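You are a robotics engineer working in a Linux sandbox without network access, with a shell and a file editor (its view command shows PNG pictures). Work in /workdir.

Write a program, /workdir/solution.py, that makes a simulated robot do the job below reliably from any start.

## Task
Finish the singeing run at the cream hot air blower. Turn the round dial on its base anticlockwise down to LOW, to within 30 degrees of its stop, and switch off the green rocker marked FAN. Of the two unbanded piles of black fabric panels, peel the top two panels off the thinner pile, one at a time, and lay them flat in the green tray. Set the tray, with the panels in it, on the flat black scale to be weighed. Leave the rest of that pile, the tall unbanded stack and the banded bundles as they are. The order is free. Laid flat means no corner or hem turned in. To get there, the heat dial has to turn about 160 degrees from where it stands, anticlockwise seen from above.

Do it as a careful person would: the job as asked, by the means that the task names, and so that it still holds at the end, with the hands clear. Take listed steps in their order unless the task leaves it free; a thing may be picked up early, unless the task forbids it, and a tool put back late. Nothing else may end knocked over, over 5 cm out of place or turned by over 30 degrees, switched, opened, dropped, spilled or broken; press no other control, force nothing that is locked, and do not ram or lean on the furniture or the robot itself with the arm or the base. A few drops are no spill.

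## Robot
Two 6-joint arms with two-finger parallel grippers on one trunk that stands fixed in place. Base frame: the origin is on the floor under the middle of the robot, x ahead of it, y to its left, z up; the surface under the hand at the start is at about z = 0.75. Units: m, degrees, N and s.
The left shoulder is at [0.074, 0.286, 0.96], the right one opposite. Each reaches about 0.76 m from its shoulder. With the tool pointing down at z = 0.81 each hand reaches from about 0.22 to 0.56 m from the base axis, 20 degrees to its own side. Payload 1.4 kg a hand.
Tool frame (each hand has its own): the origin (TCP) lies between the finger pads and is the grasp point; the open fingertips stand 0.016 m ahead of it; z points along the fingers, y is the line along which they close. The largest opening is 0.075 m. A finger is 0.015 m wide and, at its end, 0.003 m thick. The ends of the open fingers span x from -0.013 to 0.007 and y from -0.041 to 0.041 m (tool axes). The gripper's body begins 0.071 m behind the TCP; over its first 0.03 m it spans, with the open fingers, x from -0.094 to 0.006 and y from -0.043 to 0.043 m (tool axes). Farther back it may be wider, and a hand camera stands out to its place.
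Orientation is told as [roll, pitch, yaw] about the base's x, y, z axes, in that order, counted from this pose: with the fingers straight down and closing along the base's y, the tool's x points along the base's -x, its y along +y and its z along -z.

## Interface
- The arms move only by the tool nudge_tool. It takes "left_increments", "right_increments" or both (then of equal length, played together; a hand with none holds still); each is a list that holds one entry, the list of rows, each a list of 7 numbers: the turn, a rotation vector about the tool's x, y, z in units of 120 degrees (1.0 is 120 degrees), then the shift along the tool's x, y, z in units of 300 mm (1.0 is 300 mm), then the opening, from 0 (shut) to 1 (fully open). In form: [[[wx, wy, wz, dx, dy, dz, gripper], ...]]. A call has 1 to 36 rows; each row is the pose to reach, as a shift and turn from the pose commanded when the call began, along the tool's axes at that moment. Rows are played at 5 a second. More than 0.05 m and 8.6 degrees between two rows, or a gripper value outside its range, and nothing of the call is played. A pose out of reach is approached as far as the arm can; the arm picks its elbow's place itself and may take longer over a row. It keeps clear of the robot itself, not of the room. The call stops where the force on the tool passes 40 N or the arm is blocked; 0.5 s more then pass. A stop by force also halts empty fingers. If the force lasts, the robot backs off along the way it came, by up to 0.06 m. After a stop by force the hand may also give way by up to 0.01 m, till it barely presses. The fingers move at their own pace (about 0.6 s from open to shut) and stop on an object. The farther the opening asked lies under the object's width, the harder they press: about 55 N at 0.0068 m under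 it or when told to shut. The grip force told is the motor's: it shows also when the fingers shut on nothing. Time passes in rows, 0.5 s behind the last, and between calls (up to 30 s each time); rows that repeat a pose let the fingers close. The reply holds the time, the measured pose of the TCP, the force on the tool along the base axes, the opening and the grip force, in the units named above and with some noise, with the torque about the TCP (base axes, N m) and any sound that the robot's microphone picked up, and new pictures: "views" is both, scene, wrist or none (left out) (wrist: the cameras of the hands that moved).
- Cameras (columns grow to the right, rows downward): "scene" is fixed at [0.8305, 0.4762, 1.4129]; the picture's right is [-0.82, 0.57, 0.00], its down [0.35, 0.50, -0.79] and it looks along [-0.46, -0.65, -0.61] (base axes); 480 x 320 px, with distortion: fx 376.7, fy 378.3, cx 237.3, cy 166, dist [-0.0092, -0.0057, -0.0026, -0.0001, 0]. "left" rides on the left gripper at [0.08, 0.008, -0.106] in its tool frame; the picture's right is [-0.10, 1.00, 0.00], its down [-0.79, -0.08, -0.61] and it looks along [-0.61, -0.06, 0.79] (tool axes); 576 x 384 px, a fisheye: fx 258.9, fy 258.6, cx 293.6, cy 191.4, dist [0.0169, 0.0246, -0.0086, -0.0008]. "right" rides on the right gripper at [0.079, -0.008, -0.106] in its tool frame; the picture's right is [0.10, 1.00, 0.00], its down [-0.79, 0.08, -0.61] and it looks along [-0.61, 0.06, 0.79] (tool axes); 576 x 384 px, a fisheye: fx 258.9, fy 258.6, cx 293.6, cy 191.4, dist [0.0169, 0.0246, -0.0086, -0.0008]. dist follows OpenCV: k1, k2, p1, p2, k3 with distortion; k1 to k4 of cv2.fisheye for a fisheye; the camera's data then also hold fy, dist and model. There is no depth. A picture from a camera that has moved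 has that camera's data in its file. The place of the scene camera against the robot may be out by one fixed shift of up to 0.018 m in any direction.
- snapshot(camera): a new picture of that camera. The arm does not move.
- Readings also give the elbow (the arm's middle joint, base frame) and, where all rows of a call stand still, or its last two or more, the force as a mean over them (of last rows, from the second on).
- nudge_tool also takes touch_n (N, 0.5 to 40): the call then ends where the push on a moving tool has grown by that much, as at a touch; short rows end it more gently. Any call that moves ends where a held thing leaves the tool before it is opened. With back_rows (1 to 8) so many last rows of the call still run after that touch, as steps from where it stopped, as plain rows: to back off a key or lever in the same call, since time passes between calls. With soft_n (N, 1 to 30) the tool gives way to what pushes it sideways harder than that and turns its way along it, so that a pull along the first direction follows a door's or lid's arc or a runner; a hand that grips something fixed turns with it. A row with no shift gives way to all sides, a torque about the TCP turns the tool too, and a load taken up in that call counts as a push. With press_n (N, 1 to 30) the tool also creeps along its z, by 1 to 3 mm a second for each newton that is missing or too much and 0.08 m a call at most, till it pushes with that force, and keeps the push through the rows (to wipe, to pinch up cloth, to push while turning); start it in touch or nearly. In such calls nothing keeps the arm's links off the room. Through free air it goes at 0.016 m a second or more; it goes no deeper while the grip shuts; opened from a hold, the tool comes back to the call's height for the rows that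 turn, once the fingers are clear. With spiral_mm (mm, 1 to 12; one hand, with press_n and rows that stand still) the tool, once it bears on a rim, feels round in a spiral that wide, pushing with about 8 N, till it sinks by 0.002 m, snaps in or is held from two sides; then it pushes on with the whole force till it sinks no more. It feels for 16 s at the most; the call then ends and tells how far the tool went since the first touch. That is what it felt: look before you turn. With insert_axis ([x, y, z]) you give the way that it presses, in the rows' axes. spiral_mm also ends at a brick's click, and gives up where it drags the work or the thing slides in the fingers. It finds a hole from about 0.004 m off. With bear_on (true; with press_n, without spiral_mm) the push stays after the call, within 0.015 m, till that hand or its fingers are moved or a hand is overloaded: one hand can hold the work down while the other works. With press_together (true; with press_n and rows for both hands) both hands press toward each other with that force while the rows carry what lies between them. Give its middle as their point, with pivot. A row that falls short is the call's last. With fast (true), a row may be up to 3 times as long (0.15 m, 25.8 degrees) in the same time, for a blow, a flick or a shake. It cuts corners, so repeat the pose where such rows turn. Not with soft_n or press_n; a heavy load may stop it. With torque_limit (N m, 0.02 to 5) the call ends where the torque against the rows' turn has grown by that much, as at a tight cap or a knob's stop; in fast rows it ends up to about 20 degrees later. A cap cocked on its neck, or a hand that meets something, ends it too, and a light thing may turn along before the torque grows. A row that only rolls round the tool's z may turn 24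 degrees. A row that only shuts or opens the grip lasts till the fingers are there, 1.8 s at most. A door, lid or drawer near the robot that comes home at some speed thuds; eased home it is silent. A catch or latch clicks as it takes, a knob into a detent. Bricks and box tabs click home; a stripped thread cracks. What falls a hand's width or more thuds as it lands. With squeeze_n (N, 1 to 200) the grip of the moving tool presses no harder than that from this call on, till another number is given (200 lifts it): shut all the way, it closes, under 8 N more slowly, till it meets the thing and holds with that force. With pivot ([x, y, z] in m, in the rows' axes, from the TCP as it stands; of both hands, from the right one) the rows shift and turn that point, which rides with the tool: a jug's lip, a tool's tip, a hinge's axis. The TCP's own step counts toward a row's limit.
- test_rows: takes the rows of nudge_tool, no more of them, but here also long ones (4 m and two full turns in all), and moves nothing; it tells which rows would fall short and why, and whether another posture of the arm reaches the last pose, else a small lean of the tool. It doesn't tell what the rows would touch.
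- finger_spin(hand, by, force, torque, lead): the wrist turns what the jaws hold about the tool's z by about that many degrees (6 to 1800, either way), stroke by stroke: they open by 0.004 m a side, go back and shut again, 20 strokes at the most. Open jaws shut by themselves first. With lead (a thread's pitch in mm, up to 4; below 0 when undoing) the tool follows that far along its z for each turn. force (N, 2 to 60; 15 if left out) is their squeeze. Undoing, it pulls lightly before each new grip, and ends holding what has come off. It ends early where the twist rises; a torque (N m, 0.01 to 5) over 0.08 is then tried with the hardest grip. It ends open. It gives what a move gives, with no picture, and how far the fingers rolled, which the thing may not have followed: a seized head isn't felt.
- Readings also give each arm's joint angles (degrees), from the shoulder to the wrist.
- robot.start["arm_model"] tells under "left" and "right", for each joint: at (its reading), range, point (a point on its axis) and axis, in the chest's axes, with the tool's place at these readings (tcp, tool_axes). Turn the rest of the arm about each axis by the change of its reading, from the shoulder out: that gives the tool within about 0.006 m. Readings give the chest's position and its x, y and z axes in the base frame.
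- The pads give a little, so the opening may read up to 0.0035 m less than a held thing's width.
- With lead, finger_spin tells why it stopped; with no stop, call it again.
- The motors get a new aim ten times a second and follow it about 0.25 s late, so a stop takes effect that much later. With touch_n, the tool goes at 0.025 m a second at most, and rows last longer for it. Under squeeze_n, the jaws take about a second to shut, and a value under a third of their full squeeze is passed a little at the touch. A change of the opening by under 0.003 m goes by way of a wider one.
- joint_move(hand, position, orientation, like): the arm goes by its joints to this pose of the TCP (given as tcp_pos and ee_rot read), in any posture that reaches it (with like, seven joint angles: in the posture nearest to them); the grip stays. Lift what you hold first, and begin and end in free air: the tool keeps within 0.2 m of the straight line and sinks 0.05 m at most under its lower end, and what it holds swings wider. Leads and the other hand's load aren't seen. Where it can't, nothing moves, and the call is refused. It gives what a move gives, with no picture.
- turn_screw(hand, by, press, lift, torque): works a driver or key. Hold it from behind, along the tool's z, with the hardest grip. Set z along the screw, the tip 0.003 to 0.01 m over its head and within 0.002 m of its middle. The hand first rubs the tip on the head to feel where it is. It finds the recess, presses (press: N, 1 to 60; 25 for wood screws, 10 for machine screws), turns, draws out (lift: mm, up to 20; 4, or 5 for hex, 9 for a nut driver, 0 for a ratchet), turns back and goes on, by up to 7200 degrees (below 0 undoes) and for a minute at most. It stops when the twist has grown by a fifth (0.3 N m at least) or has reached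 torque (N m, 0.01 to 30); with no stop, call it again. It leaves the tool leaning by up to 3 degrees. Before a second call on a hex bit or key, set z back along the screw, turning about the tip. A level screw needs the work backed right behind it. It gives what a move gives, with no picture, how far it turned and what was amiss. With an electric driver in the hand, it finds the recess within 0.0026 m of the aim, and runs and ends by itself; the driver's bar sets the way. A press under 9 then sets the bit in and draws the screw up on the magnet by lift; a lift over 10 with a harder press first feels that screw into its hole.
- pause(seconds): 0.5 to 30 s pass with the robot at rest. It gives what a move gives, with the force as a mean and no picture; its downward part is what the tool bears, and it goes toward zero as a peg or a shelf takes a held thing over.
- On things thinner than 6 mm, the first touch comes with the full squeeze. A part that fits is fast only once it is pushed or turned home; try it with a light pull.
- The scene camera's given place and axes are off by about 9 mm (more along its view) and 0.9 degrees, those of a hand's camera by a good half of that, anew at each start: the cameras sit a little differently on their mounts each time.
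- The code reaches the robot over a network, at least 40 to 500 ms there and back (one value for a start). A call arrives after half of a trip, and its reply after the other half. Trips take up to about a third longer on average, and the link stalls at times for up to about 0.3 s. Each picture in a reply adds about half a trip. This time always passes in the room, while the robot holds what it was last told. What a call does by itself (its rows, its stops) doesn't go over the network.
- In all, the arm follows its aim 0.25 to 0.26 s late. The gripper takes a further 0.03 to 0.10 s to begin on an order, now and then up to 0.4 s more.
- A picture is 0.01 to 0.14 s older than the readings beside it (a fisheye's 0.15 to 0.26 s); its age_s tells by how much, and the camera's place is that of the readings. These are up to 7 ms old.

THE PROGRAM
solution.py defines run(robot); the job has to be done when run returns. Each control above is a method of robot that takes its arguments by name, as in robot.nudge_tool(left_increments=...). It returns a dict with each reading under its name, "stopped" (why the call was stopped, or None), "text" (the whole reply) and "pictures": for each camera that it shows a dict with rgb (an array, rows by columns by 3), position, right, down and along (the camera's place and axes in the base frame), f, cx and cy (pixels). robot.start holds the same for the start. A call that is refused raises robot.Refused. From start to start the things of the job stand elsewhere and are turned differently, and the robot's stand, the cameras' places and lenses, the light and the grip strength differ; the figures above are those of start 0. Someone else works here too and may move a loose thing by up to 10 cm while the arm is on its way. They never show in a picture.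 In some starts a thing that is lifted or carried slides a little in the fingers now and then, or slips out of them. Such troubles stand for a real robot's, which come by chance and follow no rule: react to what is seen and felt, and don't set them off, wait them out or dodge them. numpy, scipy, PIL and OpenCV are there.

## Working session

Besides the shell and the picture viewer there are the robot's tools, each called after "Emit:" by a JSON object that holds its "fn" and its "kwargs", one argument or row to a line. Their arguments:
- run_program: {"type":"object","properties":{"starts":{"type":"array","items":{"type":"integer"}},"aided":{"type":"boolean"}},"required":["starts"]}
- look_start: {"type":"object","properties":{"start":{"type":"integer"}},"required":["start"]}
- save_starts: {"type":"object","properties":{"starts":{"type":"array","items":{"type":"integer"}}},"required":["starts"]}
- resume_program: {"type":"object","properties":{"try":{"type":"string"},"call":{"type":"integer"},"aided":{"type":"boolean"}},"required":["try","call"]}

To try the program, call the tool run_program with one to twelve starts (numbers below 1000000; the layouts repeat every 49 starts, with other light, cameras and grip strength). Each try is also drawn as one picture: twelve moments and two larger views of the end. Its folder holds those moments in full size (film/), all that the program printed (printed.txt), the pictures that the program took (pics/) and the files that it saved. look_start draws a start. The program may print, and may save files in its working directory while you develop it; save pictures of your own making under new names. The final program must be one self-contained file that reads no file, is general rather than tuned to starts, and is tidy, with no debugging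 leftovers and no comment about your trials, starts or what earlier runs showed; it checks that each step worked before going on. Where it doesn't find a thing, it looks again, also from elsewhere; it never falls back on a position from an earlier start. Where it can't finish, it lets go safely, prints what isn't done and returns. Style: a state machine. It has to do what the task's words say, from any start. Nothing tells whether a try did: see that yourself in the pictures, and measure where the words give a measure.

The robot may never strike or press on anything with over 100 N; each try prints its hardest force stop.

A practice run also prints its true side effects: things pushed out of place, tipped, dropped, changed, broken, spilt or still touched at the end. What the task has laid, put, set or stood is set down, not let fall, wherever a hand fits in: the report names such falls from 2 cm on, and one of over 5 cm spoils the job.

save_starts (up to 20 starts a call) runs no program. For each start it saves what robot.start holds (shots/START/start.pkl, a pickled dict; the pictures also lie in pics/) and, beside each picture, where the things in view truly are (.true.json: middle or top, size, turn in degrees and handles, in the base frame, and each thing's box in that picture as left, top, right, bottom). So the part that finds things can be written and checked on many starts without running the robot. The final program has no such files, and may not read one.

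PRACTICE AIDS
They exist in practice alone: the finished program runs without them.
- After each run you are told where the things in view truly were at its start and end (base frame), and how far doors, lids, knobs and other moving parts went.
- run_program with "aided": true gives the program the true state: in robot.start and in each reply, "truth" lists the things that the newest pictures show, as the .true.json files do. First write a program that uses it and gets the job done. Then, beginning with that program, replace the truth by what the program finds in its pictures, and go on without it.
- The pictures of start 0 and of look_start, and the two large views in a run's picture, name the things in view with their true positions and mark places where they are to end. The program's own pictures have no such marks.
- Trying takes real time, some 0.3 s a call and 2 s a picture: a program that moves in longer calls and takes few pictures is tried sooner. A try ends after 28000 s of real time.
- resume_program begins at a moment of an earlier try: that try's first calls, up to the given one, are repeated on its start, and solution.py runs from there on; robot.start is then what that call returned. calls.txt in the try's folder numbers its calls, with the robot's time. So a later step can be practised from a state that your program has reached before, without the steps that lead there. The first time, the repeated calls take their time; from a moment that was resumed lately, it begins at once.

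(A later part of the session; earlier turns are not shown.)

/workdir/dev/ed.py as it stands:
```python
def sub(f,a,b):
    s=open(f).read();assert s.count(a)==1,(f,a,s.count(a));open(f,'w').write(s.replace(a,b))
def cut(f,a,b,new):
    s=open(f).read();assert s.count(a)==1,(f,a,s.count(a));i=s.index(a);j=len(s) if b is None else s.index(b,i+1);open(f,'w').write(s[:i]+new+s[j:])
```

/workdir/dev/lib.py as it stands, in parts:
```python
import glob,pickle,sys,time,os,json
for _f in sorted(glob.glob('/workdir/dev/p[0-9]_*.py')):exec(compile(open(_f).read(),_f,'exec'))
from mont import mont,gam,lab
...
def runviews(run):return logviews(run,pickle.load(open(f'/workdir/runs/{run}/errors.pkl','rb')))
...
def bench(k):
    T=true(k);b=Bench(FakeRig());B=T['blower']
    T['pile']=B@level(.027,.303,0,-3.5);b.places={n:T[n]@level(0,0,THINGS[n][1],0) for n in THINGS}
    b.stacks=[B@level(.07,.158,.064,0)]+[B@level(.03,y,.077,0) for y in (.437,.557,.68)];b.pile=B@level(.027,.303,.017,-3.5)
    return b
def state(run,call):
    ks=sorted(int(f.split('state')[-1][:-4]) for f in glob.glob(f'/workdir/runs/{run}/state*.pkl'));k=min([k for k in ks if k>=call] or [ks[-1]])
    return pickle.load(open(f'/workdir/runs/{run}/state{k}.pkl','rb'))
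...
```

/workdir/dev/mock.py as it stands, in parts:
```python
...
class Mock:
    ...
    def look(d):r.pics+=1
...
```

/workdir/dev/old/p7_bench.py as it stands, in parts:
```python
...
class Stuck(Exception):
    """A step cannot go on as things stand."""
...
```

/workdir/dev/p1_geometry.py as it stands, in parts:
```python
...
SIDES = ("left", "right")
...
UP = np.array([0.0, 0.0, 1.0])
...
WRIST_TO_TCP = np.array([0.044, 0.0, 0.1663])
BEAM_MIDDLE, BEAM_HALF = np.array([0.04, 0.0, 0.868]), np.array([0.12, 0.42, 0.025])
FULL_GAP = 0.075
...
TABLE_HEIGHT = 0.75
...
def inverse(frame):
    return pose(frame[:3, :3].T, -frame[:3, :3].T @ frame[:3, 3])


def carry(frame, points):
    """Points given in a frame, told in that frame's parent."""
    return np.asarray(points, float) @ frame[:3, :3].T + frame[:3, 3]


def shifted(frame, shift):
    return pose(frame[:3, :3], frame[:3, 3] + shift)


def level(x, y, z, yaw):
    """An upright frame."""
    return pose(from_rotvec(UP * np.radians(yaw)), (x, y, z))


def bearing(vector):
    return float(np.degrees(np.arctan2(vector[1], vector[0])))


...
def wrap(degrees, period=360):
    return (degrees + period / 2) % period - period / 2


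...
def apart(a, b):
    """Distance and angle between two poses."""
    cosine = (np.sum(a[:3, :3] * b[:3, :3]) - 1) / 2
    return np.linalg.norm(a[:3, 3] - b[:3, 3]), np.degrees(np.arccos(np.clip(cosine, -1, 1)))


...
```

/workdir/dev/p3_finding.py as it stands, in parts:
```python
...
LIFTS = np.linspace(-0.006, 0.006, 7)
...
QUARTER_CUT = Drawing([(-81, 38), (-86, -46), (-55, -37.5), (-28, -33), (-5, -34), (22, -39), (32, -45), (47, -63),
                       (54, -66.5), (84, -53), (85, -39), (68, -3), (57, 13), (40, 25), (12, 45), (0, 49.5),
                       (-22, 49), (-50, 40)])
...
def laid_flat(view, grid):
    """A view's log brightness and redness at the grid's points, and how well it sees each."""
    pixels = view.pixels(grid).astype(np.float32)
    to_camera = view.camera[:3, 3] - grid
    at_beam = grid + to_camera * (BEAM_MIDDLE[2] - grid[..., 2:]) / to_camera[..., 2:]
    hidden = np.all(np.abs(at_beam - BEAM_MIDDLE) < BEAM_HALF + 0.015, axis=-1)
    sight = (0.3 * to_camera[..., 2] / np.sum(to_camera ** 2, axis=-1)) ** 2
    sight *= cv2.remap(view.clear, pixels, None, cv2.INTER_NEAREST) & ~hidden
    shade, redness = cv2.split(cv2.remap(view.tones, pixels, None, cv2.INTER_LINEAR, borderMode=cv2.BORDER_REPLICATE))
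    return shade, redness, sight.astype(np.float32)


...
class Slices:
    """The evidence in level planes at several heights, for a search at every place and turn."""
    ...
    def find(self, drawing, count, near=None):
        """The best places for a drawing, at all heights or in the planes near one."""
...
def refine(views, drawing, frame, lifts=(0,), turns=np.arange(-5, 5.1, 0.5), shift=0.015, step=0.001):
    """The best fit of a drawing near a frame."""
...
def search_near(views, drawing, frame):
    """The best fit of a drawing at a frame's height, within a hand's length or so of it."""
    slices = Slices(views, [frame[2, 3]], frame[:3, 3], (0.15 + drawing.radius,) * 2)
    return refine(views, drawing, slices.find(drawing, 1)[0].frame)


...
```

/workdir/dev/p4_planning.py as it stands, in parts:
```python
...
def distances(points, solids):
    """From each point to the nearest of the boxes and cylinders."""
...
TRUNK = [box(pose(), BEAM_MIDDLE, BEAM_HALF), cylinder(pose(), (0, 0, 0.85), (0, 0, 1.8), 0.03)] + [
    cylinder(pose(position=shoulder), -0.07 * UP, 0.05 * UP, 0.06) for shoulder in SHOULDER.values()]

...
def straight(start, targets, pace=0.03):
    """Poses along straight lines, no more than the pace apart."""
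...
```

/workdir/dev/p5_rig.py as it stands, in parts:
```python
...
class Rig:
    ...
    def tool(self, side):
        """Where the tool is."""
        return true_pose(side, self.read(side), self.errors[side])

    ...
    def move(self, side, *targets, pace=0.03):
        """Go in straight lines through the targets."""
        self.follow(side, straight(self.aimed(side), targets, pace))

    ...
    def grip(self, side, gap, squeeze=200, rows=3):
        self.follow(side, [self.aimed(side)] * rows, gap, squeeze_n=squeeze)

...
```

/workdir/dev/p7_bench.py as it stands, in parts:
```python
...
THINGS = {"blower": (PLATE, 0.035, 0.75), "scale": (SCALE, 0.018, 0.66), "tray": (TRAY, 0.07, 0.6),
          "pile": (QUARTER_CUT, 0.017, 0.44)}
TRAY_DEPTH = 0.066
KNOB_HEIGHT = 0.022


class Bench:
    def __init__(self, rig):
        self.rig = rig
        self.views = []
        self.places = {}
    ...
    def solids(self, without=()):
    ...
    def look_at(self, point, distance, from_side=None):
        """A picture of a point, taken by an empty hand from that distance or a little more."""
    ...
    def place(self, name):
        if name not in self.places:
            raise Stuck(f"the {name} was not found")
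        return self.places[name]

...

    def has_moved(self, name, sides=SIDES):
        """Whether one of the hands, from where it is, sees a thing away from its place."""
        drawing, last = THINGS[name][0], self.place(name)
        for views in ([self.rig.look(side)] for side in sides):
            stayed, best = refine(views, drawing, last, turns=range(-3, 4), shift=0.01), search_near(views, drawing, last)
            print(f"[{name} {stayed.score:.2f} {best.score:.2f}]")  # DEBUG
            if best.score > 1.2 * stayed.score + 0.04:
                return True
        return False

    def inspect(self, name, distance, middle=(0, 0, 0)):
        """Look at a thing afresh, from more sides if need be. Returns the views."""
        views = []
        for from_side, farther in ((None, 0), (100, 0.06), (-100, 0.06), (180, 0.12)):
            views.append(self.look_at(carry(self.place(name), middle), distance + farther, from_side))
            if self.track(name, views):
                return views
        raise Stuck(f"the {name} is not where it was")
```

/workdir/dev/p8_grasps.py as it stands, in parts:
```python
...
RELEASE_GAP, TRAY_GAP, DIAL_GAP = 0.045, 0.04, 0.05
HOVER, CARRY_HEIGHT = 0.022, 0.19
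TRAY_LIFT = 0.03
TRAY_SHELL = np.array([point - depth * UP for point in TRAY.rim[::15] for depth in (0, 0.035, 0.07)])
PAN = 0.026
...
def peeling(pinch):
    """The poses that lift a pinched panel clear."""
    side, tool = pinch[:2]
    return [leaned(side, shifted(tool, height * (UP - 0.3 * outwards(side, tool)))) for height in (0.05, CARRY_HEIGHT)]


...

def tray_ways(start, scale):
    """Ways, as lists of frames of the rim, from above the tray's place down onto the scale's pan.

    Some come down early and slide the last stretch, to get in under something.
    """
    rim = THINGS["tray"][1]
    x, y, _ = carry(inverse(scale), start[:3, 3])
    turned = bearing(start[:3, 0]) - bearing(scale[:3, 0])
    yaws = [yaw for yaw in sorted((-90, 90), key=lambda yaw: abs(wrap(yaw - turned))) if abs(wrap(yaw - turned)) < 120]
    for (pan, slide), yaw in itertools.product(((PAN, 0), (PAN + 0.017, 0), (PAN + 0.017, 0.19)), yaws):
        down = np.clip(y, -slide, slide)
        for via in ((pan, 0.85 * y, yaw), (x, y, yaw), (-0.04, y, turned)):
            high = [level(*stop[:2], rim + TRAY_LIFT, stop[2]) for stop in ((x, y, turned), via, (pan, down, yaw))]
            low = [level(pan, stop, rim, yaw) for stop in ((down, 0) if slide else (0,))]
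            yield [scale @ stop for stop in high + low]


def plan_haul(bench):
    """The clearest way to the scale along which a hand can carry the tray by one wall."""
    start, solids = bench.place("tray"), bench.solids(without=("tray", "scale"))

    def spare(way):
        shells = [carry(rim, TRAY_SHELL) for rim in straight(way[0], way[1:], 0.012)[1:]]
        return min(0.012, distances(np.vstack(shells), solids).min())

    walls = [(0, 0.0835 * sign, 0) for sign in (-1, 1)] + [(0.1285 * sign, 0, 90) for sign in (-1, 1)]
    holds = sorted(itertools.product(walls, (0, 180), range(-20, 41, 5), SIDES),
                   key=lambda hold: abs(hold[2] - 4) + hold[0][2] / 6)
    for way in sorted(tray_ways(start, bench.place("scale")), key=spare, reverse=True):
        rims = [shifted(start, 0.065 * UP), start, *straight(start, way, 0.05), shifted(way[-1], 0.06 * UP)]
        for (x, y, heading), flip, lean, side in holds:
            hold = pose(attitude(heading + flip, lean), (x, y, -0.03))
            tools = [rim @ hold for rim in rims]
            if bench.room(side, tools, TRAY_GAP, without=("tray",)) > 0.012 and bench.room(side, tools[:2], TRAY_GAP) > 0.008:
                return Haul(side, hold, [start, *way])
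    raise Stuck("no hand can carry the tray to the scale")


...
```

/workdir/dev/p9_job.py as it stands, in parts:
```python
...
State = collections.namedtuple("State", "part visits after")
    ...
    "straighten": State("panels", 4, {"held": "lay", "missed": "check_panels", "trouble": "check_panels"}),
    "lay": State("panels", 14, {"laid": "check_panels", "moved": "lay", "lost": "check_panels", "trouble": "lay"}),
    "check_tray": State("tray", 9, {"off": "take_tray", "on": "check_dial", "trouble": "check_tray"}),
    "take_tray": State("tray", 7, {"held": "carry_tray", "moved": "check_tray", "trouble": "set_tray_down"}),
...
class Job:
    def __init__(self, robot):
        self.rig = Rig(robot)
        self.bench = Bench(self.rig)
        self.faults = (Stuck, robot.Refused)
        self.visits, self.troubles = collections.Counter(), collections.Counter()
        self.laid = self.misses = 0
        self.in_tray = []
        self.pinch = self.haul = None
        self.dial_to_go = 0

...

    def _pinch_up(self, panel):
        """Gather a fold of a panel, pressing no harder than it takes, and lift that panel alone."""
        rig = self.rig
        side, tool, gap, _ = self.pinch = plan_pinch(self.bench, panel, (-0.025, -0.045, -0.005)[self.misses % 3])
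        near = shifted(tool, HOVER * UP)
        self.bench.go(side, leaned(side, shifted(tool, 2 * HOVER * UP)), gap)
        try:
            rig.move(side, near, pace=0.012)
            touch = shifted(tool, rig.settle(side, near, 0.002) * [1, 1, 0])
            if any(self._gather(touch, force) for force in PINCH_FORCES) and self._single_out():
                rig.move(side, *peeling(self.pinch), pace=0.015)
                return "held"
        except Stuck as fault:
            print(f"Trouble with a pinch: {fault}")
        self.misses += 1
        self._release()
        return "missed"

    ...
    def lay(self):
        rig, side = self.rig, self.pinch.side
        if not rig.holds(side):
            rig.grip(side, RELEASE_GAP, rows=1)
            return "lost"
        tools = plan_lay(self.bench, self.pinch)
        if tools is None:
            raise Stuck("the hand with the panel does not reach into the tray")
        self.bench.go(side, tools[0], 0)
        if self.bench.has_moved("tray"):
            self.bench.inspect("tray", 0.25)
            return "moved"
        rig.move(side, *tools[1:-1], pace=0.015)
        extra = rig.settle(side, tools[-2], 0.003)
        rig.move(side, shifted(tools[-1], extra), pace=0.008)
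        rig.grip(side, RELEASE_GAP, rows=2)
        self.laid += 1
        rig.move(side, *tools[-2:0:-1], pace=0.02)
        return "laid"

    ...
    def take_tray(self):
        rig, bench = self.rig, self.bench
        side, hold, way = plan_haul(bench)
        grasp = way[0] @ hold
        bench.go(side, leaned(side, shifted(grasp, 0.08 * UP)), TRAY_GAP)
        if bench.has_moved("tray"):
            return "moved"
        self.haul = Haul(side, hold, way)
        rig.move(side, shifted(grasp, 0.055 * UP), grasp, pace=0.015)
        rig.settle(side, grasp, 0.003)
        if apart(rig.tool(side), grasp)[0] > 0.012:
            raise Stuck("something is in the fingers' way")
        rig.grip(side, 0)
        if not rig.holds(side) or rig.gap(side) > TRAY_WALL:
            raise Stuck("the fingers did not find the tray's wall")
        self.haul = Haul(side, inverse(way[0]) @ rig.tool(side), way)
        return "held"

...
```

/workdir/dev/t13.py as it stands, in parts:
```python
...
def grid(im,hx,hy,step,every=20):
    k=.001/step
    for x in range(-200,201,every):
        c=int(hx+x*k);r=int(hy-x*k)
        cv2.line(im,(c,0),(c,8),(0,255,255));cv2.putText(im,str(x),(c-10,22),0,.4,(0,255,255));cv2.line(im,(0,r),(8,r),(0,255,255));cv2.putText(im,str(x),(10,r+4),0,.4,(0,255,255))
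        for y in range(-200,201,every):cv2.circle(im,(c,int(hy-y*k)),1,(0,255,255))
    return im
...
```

```bash
cd /workdir/dev; cat > /tmp/e.py <<'EOF'
import sys; sys.path.insert(0,'/workdir/dev')
from ed import *
sub('p1_geometry.py','np.array([0.04, 0.0, 0.868]), np.array([0.12, 0.42, 0.025])','np.array([0.04, 0.0, 0.822]), np.array([0.123, 0.433, 0.038])')
sub('p4_planning.py','-0.07 * UP, 0.05 * UP','-0.1 * UP, 0.05 * UP')
sub('p3_finding.py','''    at_beam = grid + to_camera * (BEAM_MIDDLE[2] - grid[..., 2:]) / to_camera[..., 2:]
''','''    at_beam = grid + to_camera * (BEAM_MIDDLE[2] + BEAM_HALF[2] - grid[..., 2:]) / to_camera[..., 2:]
''')
cut('p8_grasps.py','def tray_ways','def plan_haul','''def tray_ways(start, scale):
    """Ways, as lists of frames of the rim, from above the tray's place down onto the scale's pan."""
    rim = THINGS["tray"][1]
    x, y, _ = carry(inverse(scale), start[:3, 3])
    turned = bearing(start[:3, 0]) - bearing(scale[:3, 0])
    yaws = [yaw for yaw in sorted((-90, 90), key=lambda yaw: abs(wrap(yaw - turned))) if abs(wrap(yaw - turned)) < 120]
    for yaw in yaws:
        for via in ((PAN, 0.85 * y, yaw), (x, y, yaw), (-0.04, y, turned)):
            high = [level(*stop[:2], rim + TRAY_LIFT, stop[2]) for stop in ((x, y, turned), via, (PAN, 0, yaw))]
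            yield [scale @ stop for stop in (*high, level(PAN, 0, rim, yaw))]


''')
EOF
python3 /tmp/e.py; python3 - <<'EOF'
from lib import *
o=[]
for k in range(49):
    b=bench(k);solids=b.solids(without=("tray","scale"))
    sp=lambda way:distances(np.vstack([carry(rim,TRAY_SHELL) for rim in straight(way[0],way[1:],0.012)[1:]]),solids).min()
    try:h=plan_haul(b);o.append(f'{k}:{sp(h.way[1:])*1000:.0f}')
    except Stuck:o.append(f'{k}:X')
print(*o)
EOF
```

```text
0:14 1:18 2:18 3:18 4:18 5:18 6:18 7:18 8:18 9:18 10:18 11:18 12:18 13:18 14:18 15:15 16:18 17:18 18:18 19:18 20:18 21:18 22:18 23:18 24:18 25:18 26:18 27:18 28:18 29:18 30:-37 31:18 32:18 33:18 34:18 35:18 36:18 37:18 38:18 39:18 40:18 41:18 42:18 43:18 44:18 45:18 46:18 47:18 48:18
```

```bash
cd /workdir/dev; cat > /tmp/e.py <<'EOF'
import sys; sys.path.insert(0,'/workdir/dev')
from ed import *
sub('p8_grasps.py','TRAY_LIFT = 0.03','TRAY_LIFTS = (0.03, 0.08)')
sub('p8_grasps.py','    for yaw in yaws:\n','    for lift, yaw in itertools.product(TRAY_LIFTS, yaws):\n')
sub('p8_grasps.py','rim + TRAY_LIFT,','rim + lift,')
sub('p8_grasps.py','''        return min(0.012, distances(np.vstack(shells), solids).min())
''','''        return min(0.01, distances(np.vstack(shells), solids).min())
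''')
sub('p8_grasps.py','''    for way in sorted(tray_ways(start, bench.place("scale")), key=spare, reverse=True):
''','''    ways = [way for way in tray_ways(start, bench.place("scale")) if spare(way) > -0.005]
    for way in sorted(ways, key=spare, reverse=True):
''')
sub('p8_grasps.py','''    raise Stuck("no hand can carry the tray to the scale")''','''    raise Stuck("no hand can carry the tray to the scale" if ways else "there is no room for the tray over the scale")''')
cut('p7_bench.py','    def has_moved','    def inspect','''    def has_moved(self, *names):
        """Whether one of the hands, from where it is, sees one of these things away from its place."""
        for view, name in itertools.product([self.rig.look(side) for side in SIDES], names):
            drawing, last = THINGS[name][0], self.place(name)
            stayed, best = refine([view], drawing, last, turns=range(-3, 4), shift=0.01), search_near([view], drawing, last)
            print(f"[{name[0]} {stayed.score:.2f} {best.score:.2f}]")  # DEBUG
            if best.score > 1.2 * stayed.score + 0.04:
                return True
        return False

    def stray_panel(self, point, known):
        """The frame of a panel that has fallen near a point, or None; those known to lie there rank last."""
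        views = [self.look_at(point, 0.28, from_side) for from_side in (None, 100, -100)]
        slices = Slices(views, TABLE_HEIGHT + np.arange(0.002, 0.09, 0.009), point, (0.25, 0.25))
        options = []
        for found in slices.find(QUARTER_CUT, 4):
            score, frame = refine(views, QUARTER_CUT, found.frame, LIFTS, range(-4, 5, 2), step=0.002)
            distance = np.linalg.norm((frame[:3, 3] - point)[:2])
            print(f"[stray {score:.2f} {frame[:3, 3].round(3)} {bearing(frame[:3, 0]):.0f}]")  # DEBUG
            if score > STRAY_SCORE and distance < 0.12 and not is_among(frame, self.stacks):
                options.append((is_among(frame, known), -score, frame))
        return min(options, key=lambda option: option[:2])[2] if options else None

''')
sub('p7_bench.py','''KNOB_HEIGHT = 0.022
''','''KNOB_HEIGHT = 0.022
STRAY_SCORE = 0.35


def is_among(frame, others):
    return any(np.all(np.less(apart(frame, other), (0.025, 12))) for other in others)
''')
sub('p9_job.py','''"lost": "check_panels", "trouble": "lay"}),
''','''"lost": "fetch_stray", "trouble": "lay"}),
    "fetch_stray": State("panels", 6, {"held": "lay", "missed": "fetch_stray", "trouble": "fetch_stray"}),
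''')
sub('p9_job.py','''    def _pinch_up(self''','''    def fetch_stray(self):
        panel = self.bench.stray_panel(self.lost_at, [self.bench.place("pile"), *self.in_tray])
        if panel is None:
            raise Stuck("the panel that slipped away was not found")
        return self._pinch_up(panel)

    def _pinch_up(self''')
sub('p9_job.py','''                rig.move(side, *peeling(self.pinch), pace=0.015)
''','''                with contextlib.suppress(Slipped):
                    rig.move(side, *peeling(self.pinch), pace=0.015)
''')
sub('p9_job.py','''            rig.grip(side, RELEASE_GAP, rows=1)
            return "lost"''','''            self.lost_at = np.r_[rig.tool(side)[:2, 3], TABLE_HEIGHT + 0.02]
            rig.grip(side, RELEASE_GAP, rows=1)
            return "lost"''')
sub('p9_job.py','self.pinch = self.haul = None','self.pinch = self.haul = self.lost_at = None')
sub('p9_job.py','''        if bench.has_moved("tray"):
            return "moved"
        self.haul''','''        if bench.has_moved("tray", "scale"):
            return "moved"
        self.haul''')
EOF
python3 /tmp/e.py; python3 mock.py '[0,15,30]'; cat > t35.py <<'EOF'
from lib import *
for run in sorted(os.path.basename(r) for a in sys.argv[1:] for r in glob.glob('/workdir/runs/'+a)):
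    M=pickle.load(open(f'/workdir/runs/{run}/marks.pkl','rb'));V=runviews(run);o=[]
    for (c,n),(c2,_) in zip(M,M[1:]):
        if n not in('take_tray','lay'):continue
        P=state(run,c-1)[1]
        for v in [v for v in V if c<=v.call<c2]:
            for name in ('tray','scale')[:1+(n=='take_tray')]:
                s=[]
                for sh in ((0,0,0),(0,.04,0)):
                    last=shifted(P[name],sh);d=THINGS[name][0];s+=[refine([v],d,last,turns=range(-3,4),shift=.01).score]
                b=search_near([v],d,P[name]);o.append(f"{name[0]}{s[0]*100:.0f}/{s[1]*100:.0f}/{b.score*100:.0f}@{apart(b.frame,P[name])[0]*1000:.0f}")
    print(run[4:],*o)
EOF
python3 t35.py '028*' 019_start15
```

```text
0 217s 93c 24p cpu2 arms 0.094 lay slow 1 press_fan
15 158s 83c 20p cpu2 arms 0.323 check_tray slow 1 press_fan
30 165s 76c 19p cpu2 arms 0.336 check_panels slow 1 press_fan Not done: setting the tray on the scale. Trouble in take_tray: there is no room for the tray over the scale
start15 t14/11/17@116 t57/14/57@1 t14/11/17@116 t53/13/53@1
start101 t47/31/48@7 t64/37/64@7 t53/34/53@8 t63/34/63@6 t22/21/25@105 s86/39/86@2 t54/52/53@4 s18/9/52@301
start103 t53/48/53@7 t40/22/42@65 t55/48/53@48 t39/18/45@65 t51/43/57@31 s0/0/57@289 t38/20/43@66 s23/15/32@238
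start105 t45/31/45@8 t70/38/69@3 t44/32/44@8 t64/31/64@8 t53/42/56@41 s0/0/15@275 t59/36/59@5 s20/16/28@269
start106 t37/7/40@85 t31/19/38@88 t53/13/53@4 t32/19/38@91 t55/6/57@37 s28/10/37@173 t30/19/36@88 s10/6/21@125
start109 t54/38/56@91 t55/29/52@46 t53/38/54@3 t52/25/49@47 t54/45/58@39 s0/0/35@293 t51/33/53@43 s25/16/32@280
start110 t52/43/52@6 t53/31/57@54 t54/45/54@7 t52/28/57@55 t52/43/59@33 s0/0/50@246 t57/32/59@55 s21/12/25@271
start112 t43/22/43@4 t74/39/74@6 t42/22/42@3 t69/33/68@5 t19/18/24@108 s79/33/79@4 t49/49/49@4 s4/1/20@250
start9 t52/30/52@5 t61/28/62@45 t50/23/50@6 t62/25/61@46 t50/21/55@37 s0/0/48@315 t64/28/64@44 s16/7/23@221
```

```bash
cd /workdir/dev; ls -la; wc -l p*.py; cat b.sh
```

```text
total 3176
drwxr-xr-x 4 agent agent   4096 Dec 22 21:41 .
drwxr-xr-x 8 agent agent   4096 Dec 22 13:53 ..
-rw-r--r-- 1 agent agent    194 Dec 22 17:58 b.sh
-rw-r--r-- 1 agent agent   4524 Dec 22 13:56 base.py
drwxr-xr-x 2 agent agent   4096 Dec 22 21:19 cache
-rw-r--r-- 1 agent agent  10043 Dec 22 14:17 cal_005_start0.pkl
-rw-r--r-- 1 agent agent  10043 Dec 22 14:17 cal_005_start1.pkl
-rw-r--r-- 1 agent agent  10043 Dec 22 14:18 cal_005_start22.pkl
-rw-r--r-- 1 agent agent   1350 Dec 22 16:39 calls.py
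-rw-r--r-- 1 agent agent   1541 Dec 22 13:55 cam.py
-rw-r--r-- 1 agent agent  42776 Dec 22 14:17 cloud_005_start0.npy
-rw-r--r-- 1 agent agent  52376 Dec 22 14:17 cloud_005_start1.npy
-rw-r--r-- 1 agent agent  65120 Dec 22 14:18 cloud_005_start22.npy
-rw-r--r-- 1 agent agent   2447 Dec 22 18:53 devtail.py
-rw-r--r-- 1 agent agent    826 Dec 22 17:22 drift.py
-rw-r--r-- 1 agent agent    278 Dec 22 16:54 ed.py
-rw-r--r-- 1 agent agent   1182 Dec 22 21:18 events.py
-rw-r--r-- 1 agent agent   1135 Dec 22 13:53 ex1.py
-rw-r--r-- 1 agent agent   1533 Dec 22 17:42 ex10.py
-rw-r--r-- 1 agent agent   2727 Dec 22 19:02 ex11.py
-rw-r--r-- 1 agent agent   1375 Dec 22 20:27 ex12.py
-rw-r--r-- 1 agent agent    782 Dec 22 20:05 ex13.py
-rw-r--r-- 1 agent agent    884 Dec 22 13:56 ex2.py
-rw-r--r-- 1 agent agent    531 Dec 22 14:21 ex3.py
-rw-r--r-- 1 agent agent   2493 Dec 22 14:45 ex4.py
-rw-r--r-- 1 agent agent   2514 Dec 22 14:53 ex5.py
-rw-r--r-- 1 agent agent    488 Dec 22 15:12 ex6.py
-rw-r--r-- 1 agent agent   3093 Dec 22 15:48 ex7.py
-rw-r--r-- 1 agent agent    473 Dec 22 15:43 ex8.py
-rw-r--r-- 1 agent agent    999 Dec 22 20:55 ex9.py
-rw-r--r-- 1 agent agent   1786 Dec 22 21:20 exx.py
-rw-r--r-- 1 agent agent   2453 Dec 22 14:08 fitm.py
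-rw-r--r-- 1 agent agent    850 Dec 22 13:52 kin.py
-rw-r--r-- 1 agent agent    563 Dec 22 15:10 lay.py
-rw-r--r-- 1 agent agent   4237 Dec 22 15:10 layouts.pkl
-rw-r--r-- 1 agent agent   4268 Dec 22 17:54 lib.py
-rw-r--r-- 1 agent agent   1461 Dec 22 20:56 m0.txt
-rw-r--r-- 1 agent agent   1425 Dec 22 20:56 m1.txt
-rw-r--r-- 1 agent agent   2927 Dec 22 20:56 mock.py
-rw-r--r-- 1 agent agent    636 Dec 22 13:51 mont.py
-rw-r--r-- 1 agent agent    200 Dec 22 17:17 o.sh
drwxr-xr-x 2 agent agent   4096 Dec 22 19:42 old
-rw-r--r-- 1 agent agent   5728 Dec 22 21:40 p1_geometry.py
-rw-r--r-- 1 agent agent  10944 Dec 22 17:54 p2_camera.py
-rw-r--r-- 1 agent agent  11353 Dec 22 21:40 p3_finding.py
-rw-r--r-- 1 agent agent   7158 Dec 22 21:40 p4_planning.py
-rw-r--r-- 1 agent agent   4882 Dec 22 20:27 p5_rig.py
-rw-r--r-- 1 agent agent   9179 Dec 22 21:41 p7_bench.py
-rw-r--r-- 1 agent agent   8198 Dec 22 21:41 p8_grasps.py
-rw-r--r-- 1 agent agent  15944 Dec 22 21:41 p9_job.py
-rw-r--r-- 1 agent agent   1322 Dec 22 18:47 pinches.py
-rw-r--r-- 1 agent agent   4665 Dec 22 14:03 sfm.py
-rw-r--r-- 1 agent agent 846760 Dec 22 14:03 sfm_005_start0.pkl
-rw-r--r-- 1 agent agent 854992 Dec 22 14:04 sfm_005_start1.pkl
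-rw-r--r-- 1 agent agent 919984 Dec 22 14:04 sfm_005_start22.pkl
-rw-r--r-- 1 agent agent    422 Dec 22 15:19 show.py
-rw-r--r-- 1 agent agent    304 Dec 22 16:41 sv.py
-rw-r--r-- 1 agent agent    660 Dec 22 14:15 t1.py
-rw-r--r-- 1 agent agent    796 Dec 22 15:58 t10.py
-rw-r--r-- 1 agent agent    526 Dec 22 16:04 t11.py
-rw-r--r-- 1 agent agent    670 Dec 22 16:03 t12.py
-rw-r--r-- 1 agent agent   1444 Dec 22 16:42 t13.py
-rw-r--r-- 1 agent agent   1788 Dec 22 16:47 t14.py
-rw-r--r-- 1 agent agent   1035 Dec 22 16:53 t15.py
-rw-r--r-- 1 agent agent    545 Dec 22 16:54 t16.py
-rw-r--r-- 1 agent agent    553 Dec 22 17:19 t17.py
-rw-r--r-- 1 agent agent    876 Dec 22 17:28 t18.py
-rw-r--r-- 1 agent agent    791 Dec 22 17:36 t19.py
-rw-r--r-- 1 agent agent    806 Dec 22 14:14 t2.py
-rw-r--r-- 1 agent agent    750 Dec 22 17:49 t20.py
-rw-r--r-- 1 agent agent   1048 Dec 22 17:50 t21.py
-rw-r--r-- 1 agent agent   1043 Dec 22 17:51 t22.py
-rw-r--r-- 1 agent agent   1014 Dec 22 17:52 t23.py
-rw-r--r-- 1 agent agent    339 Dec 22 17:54 t24.py
-rw-r--r-- 1 agent agent    790 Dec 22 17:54 t25.py
-rw-r--r-- 1 agent agent    603 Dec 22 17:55 t26.py
-rw-r--r-- 1 agent agent    491 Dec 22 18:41 t27.py
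-rw-r--r-- 1 agent agent   1494 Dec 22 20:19 t28.py
-rw-r--r-- 1 agent agent   1396 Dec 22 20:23 t29.py
-rw-r--r-- 1 agent agent    778 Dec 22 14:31 t3.py
-rw-r--r-- 1 agent agent    794 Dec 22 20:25 t30.py
-rw-r--r-- 1 agent agent   1022 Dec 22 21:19 t31.py
-rw-r--r-- 1 agent agent   1017 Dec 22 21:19 t32.py
-rw-r--r-- 1 agent agent    859 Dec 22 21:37 t33.py
-rw-r--r-- 1 agent agent    500 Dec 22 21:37 t34.py
-rw-r--r-- 1 agent agent    792 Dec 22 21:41 t35.py
-rw-r--r-- 1 agent agent    738 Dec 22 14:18 t4.py
-rw-r--r-- 1 agent agent   1234 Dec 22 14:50 t5.py
-rw-r--r-- 1 agent agent    260 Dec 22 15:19 t6.py
-rw-r--r-- 1 agent agent    695 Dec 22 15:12 t7.py
-rw-r--r-- 1 agent agent    722 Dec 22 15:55 t8.py
-rw-r--r-- 1 agent agent    767 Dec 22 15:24 t9.py
-rw-r--r-- 1 agent agent    883 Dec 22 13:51 tab.py
-rw-r--r-- 1 agent agent    672 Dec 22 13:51 tab2.py
-rw-r--r-- 1 agent agent    557 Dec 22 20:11 tips.py
  154 p1_geometry.py
  197 p2_camera.py
  212 p3_finding.py
  149 p4_planning.py
  108 p5_rig.py
  172 p7_bench.py
  165 p8_grasps.py
  338 p9_job.py
   14 pinches.py
 1509 total
cd /workdir/dev; cat p[1-9]_*.py devtail.py ${1:-ex9.py} > ../solution.py; python3 -m pyflakes ../solution.py 2>/dev/null; python3 -c "import ast;ast.parse(open('/workdir/solution.py').read())"
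```

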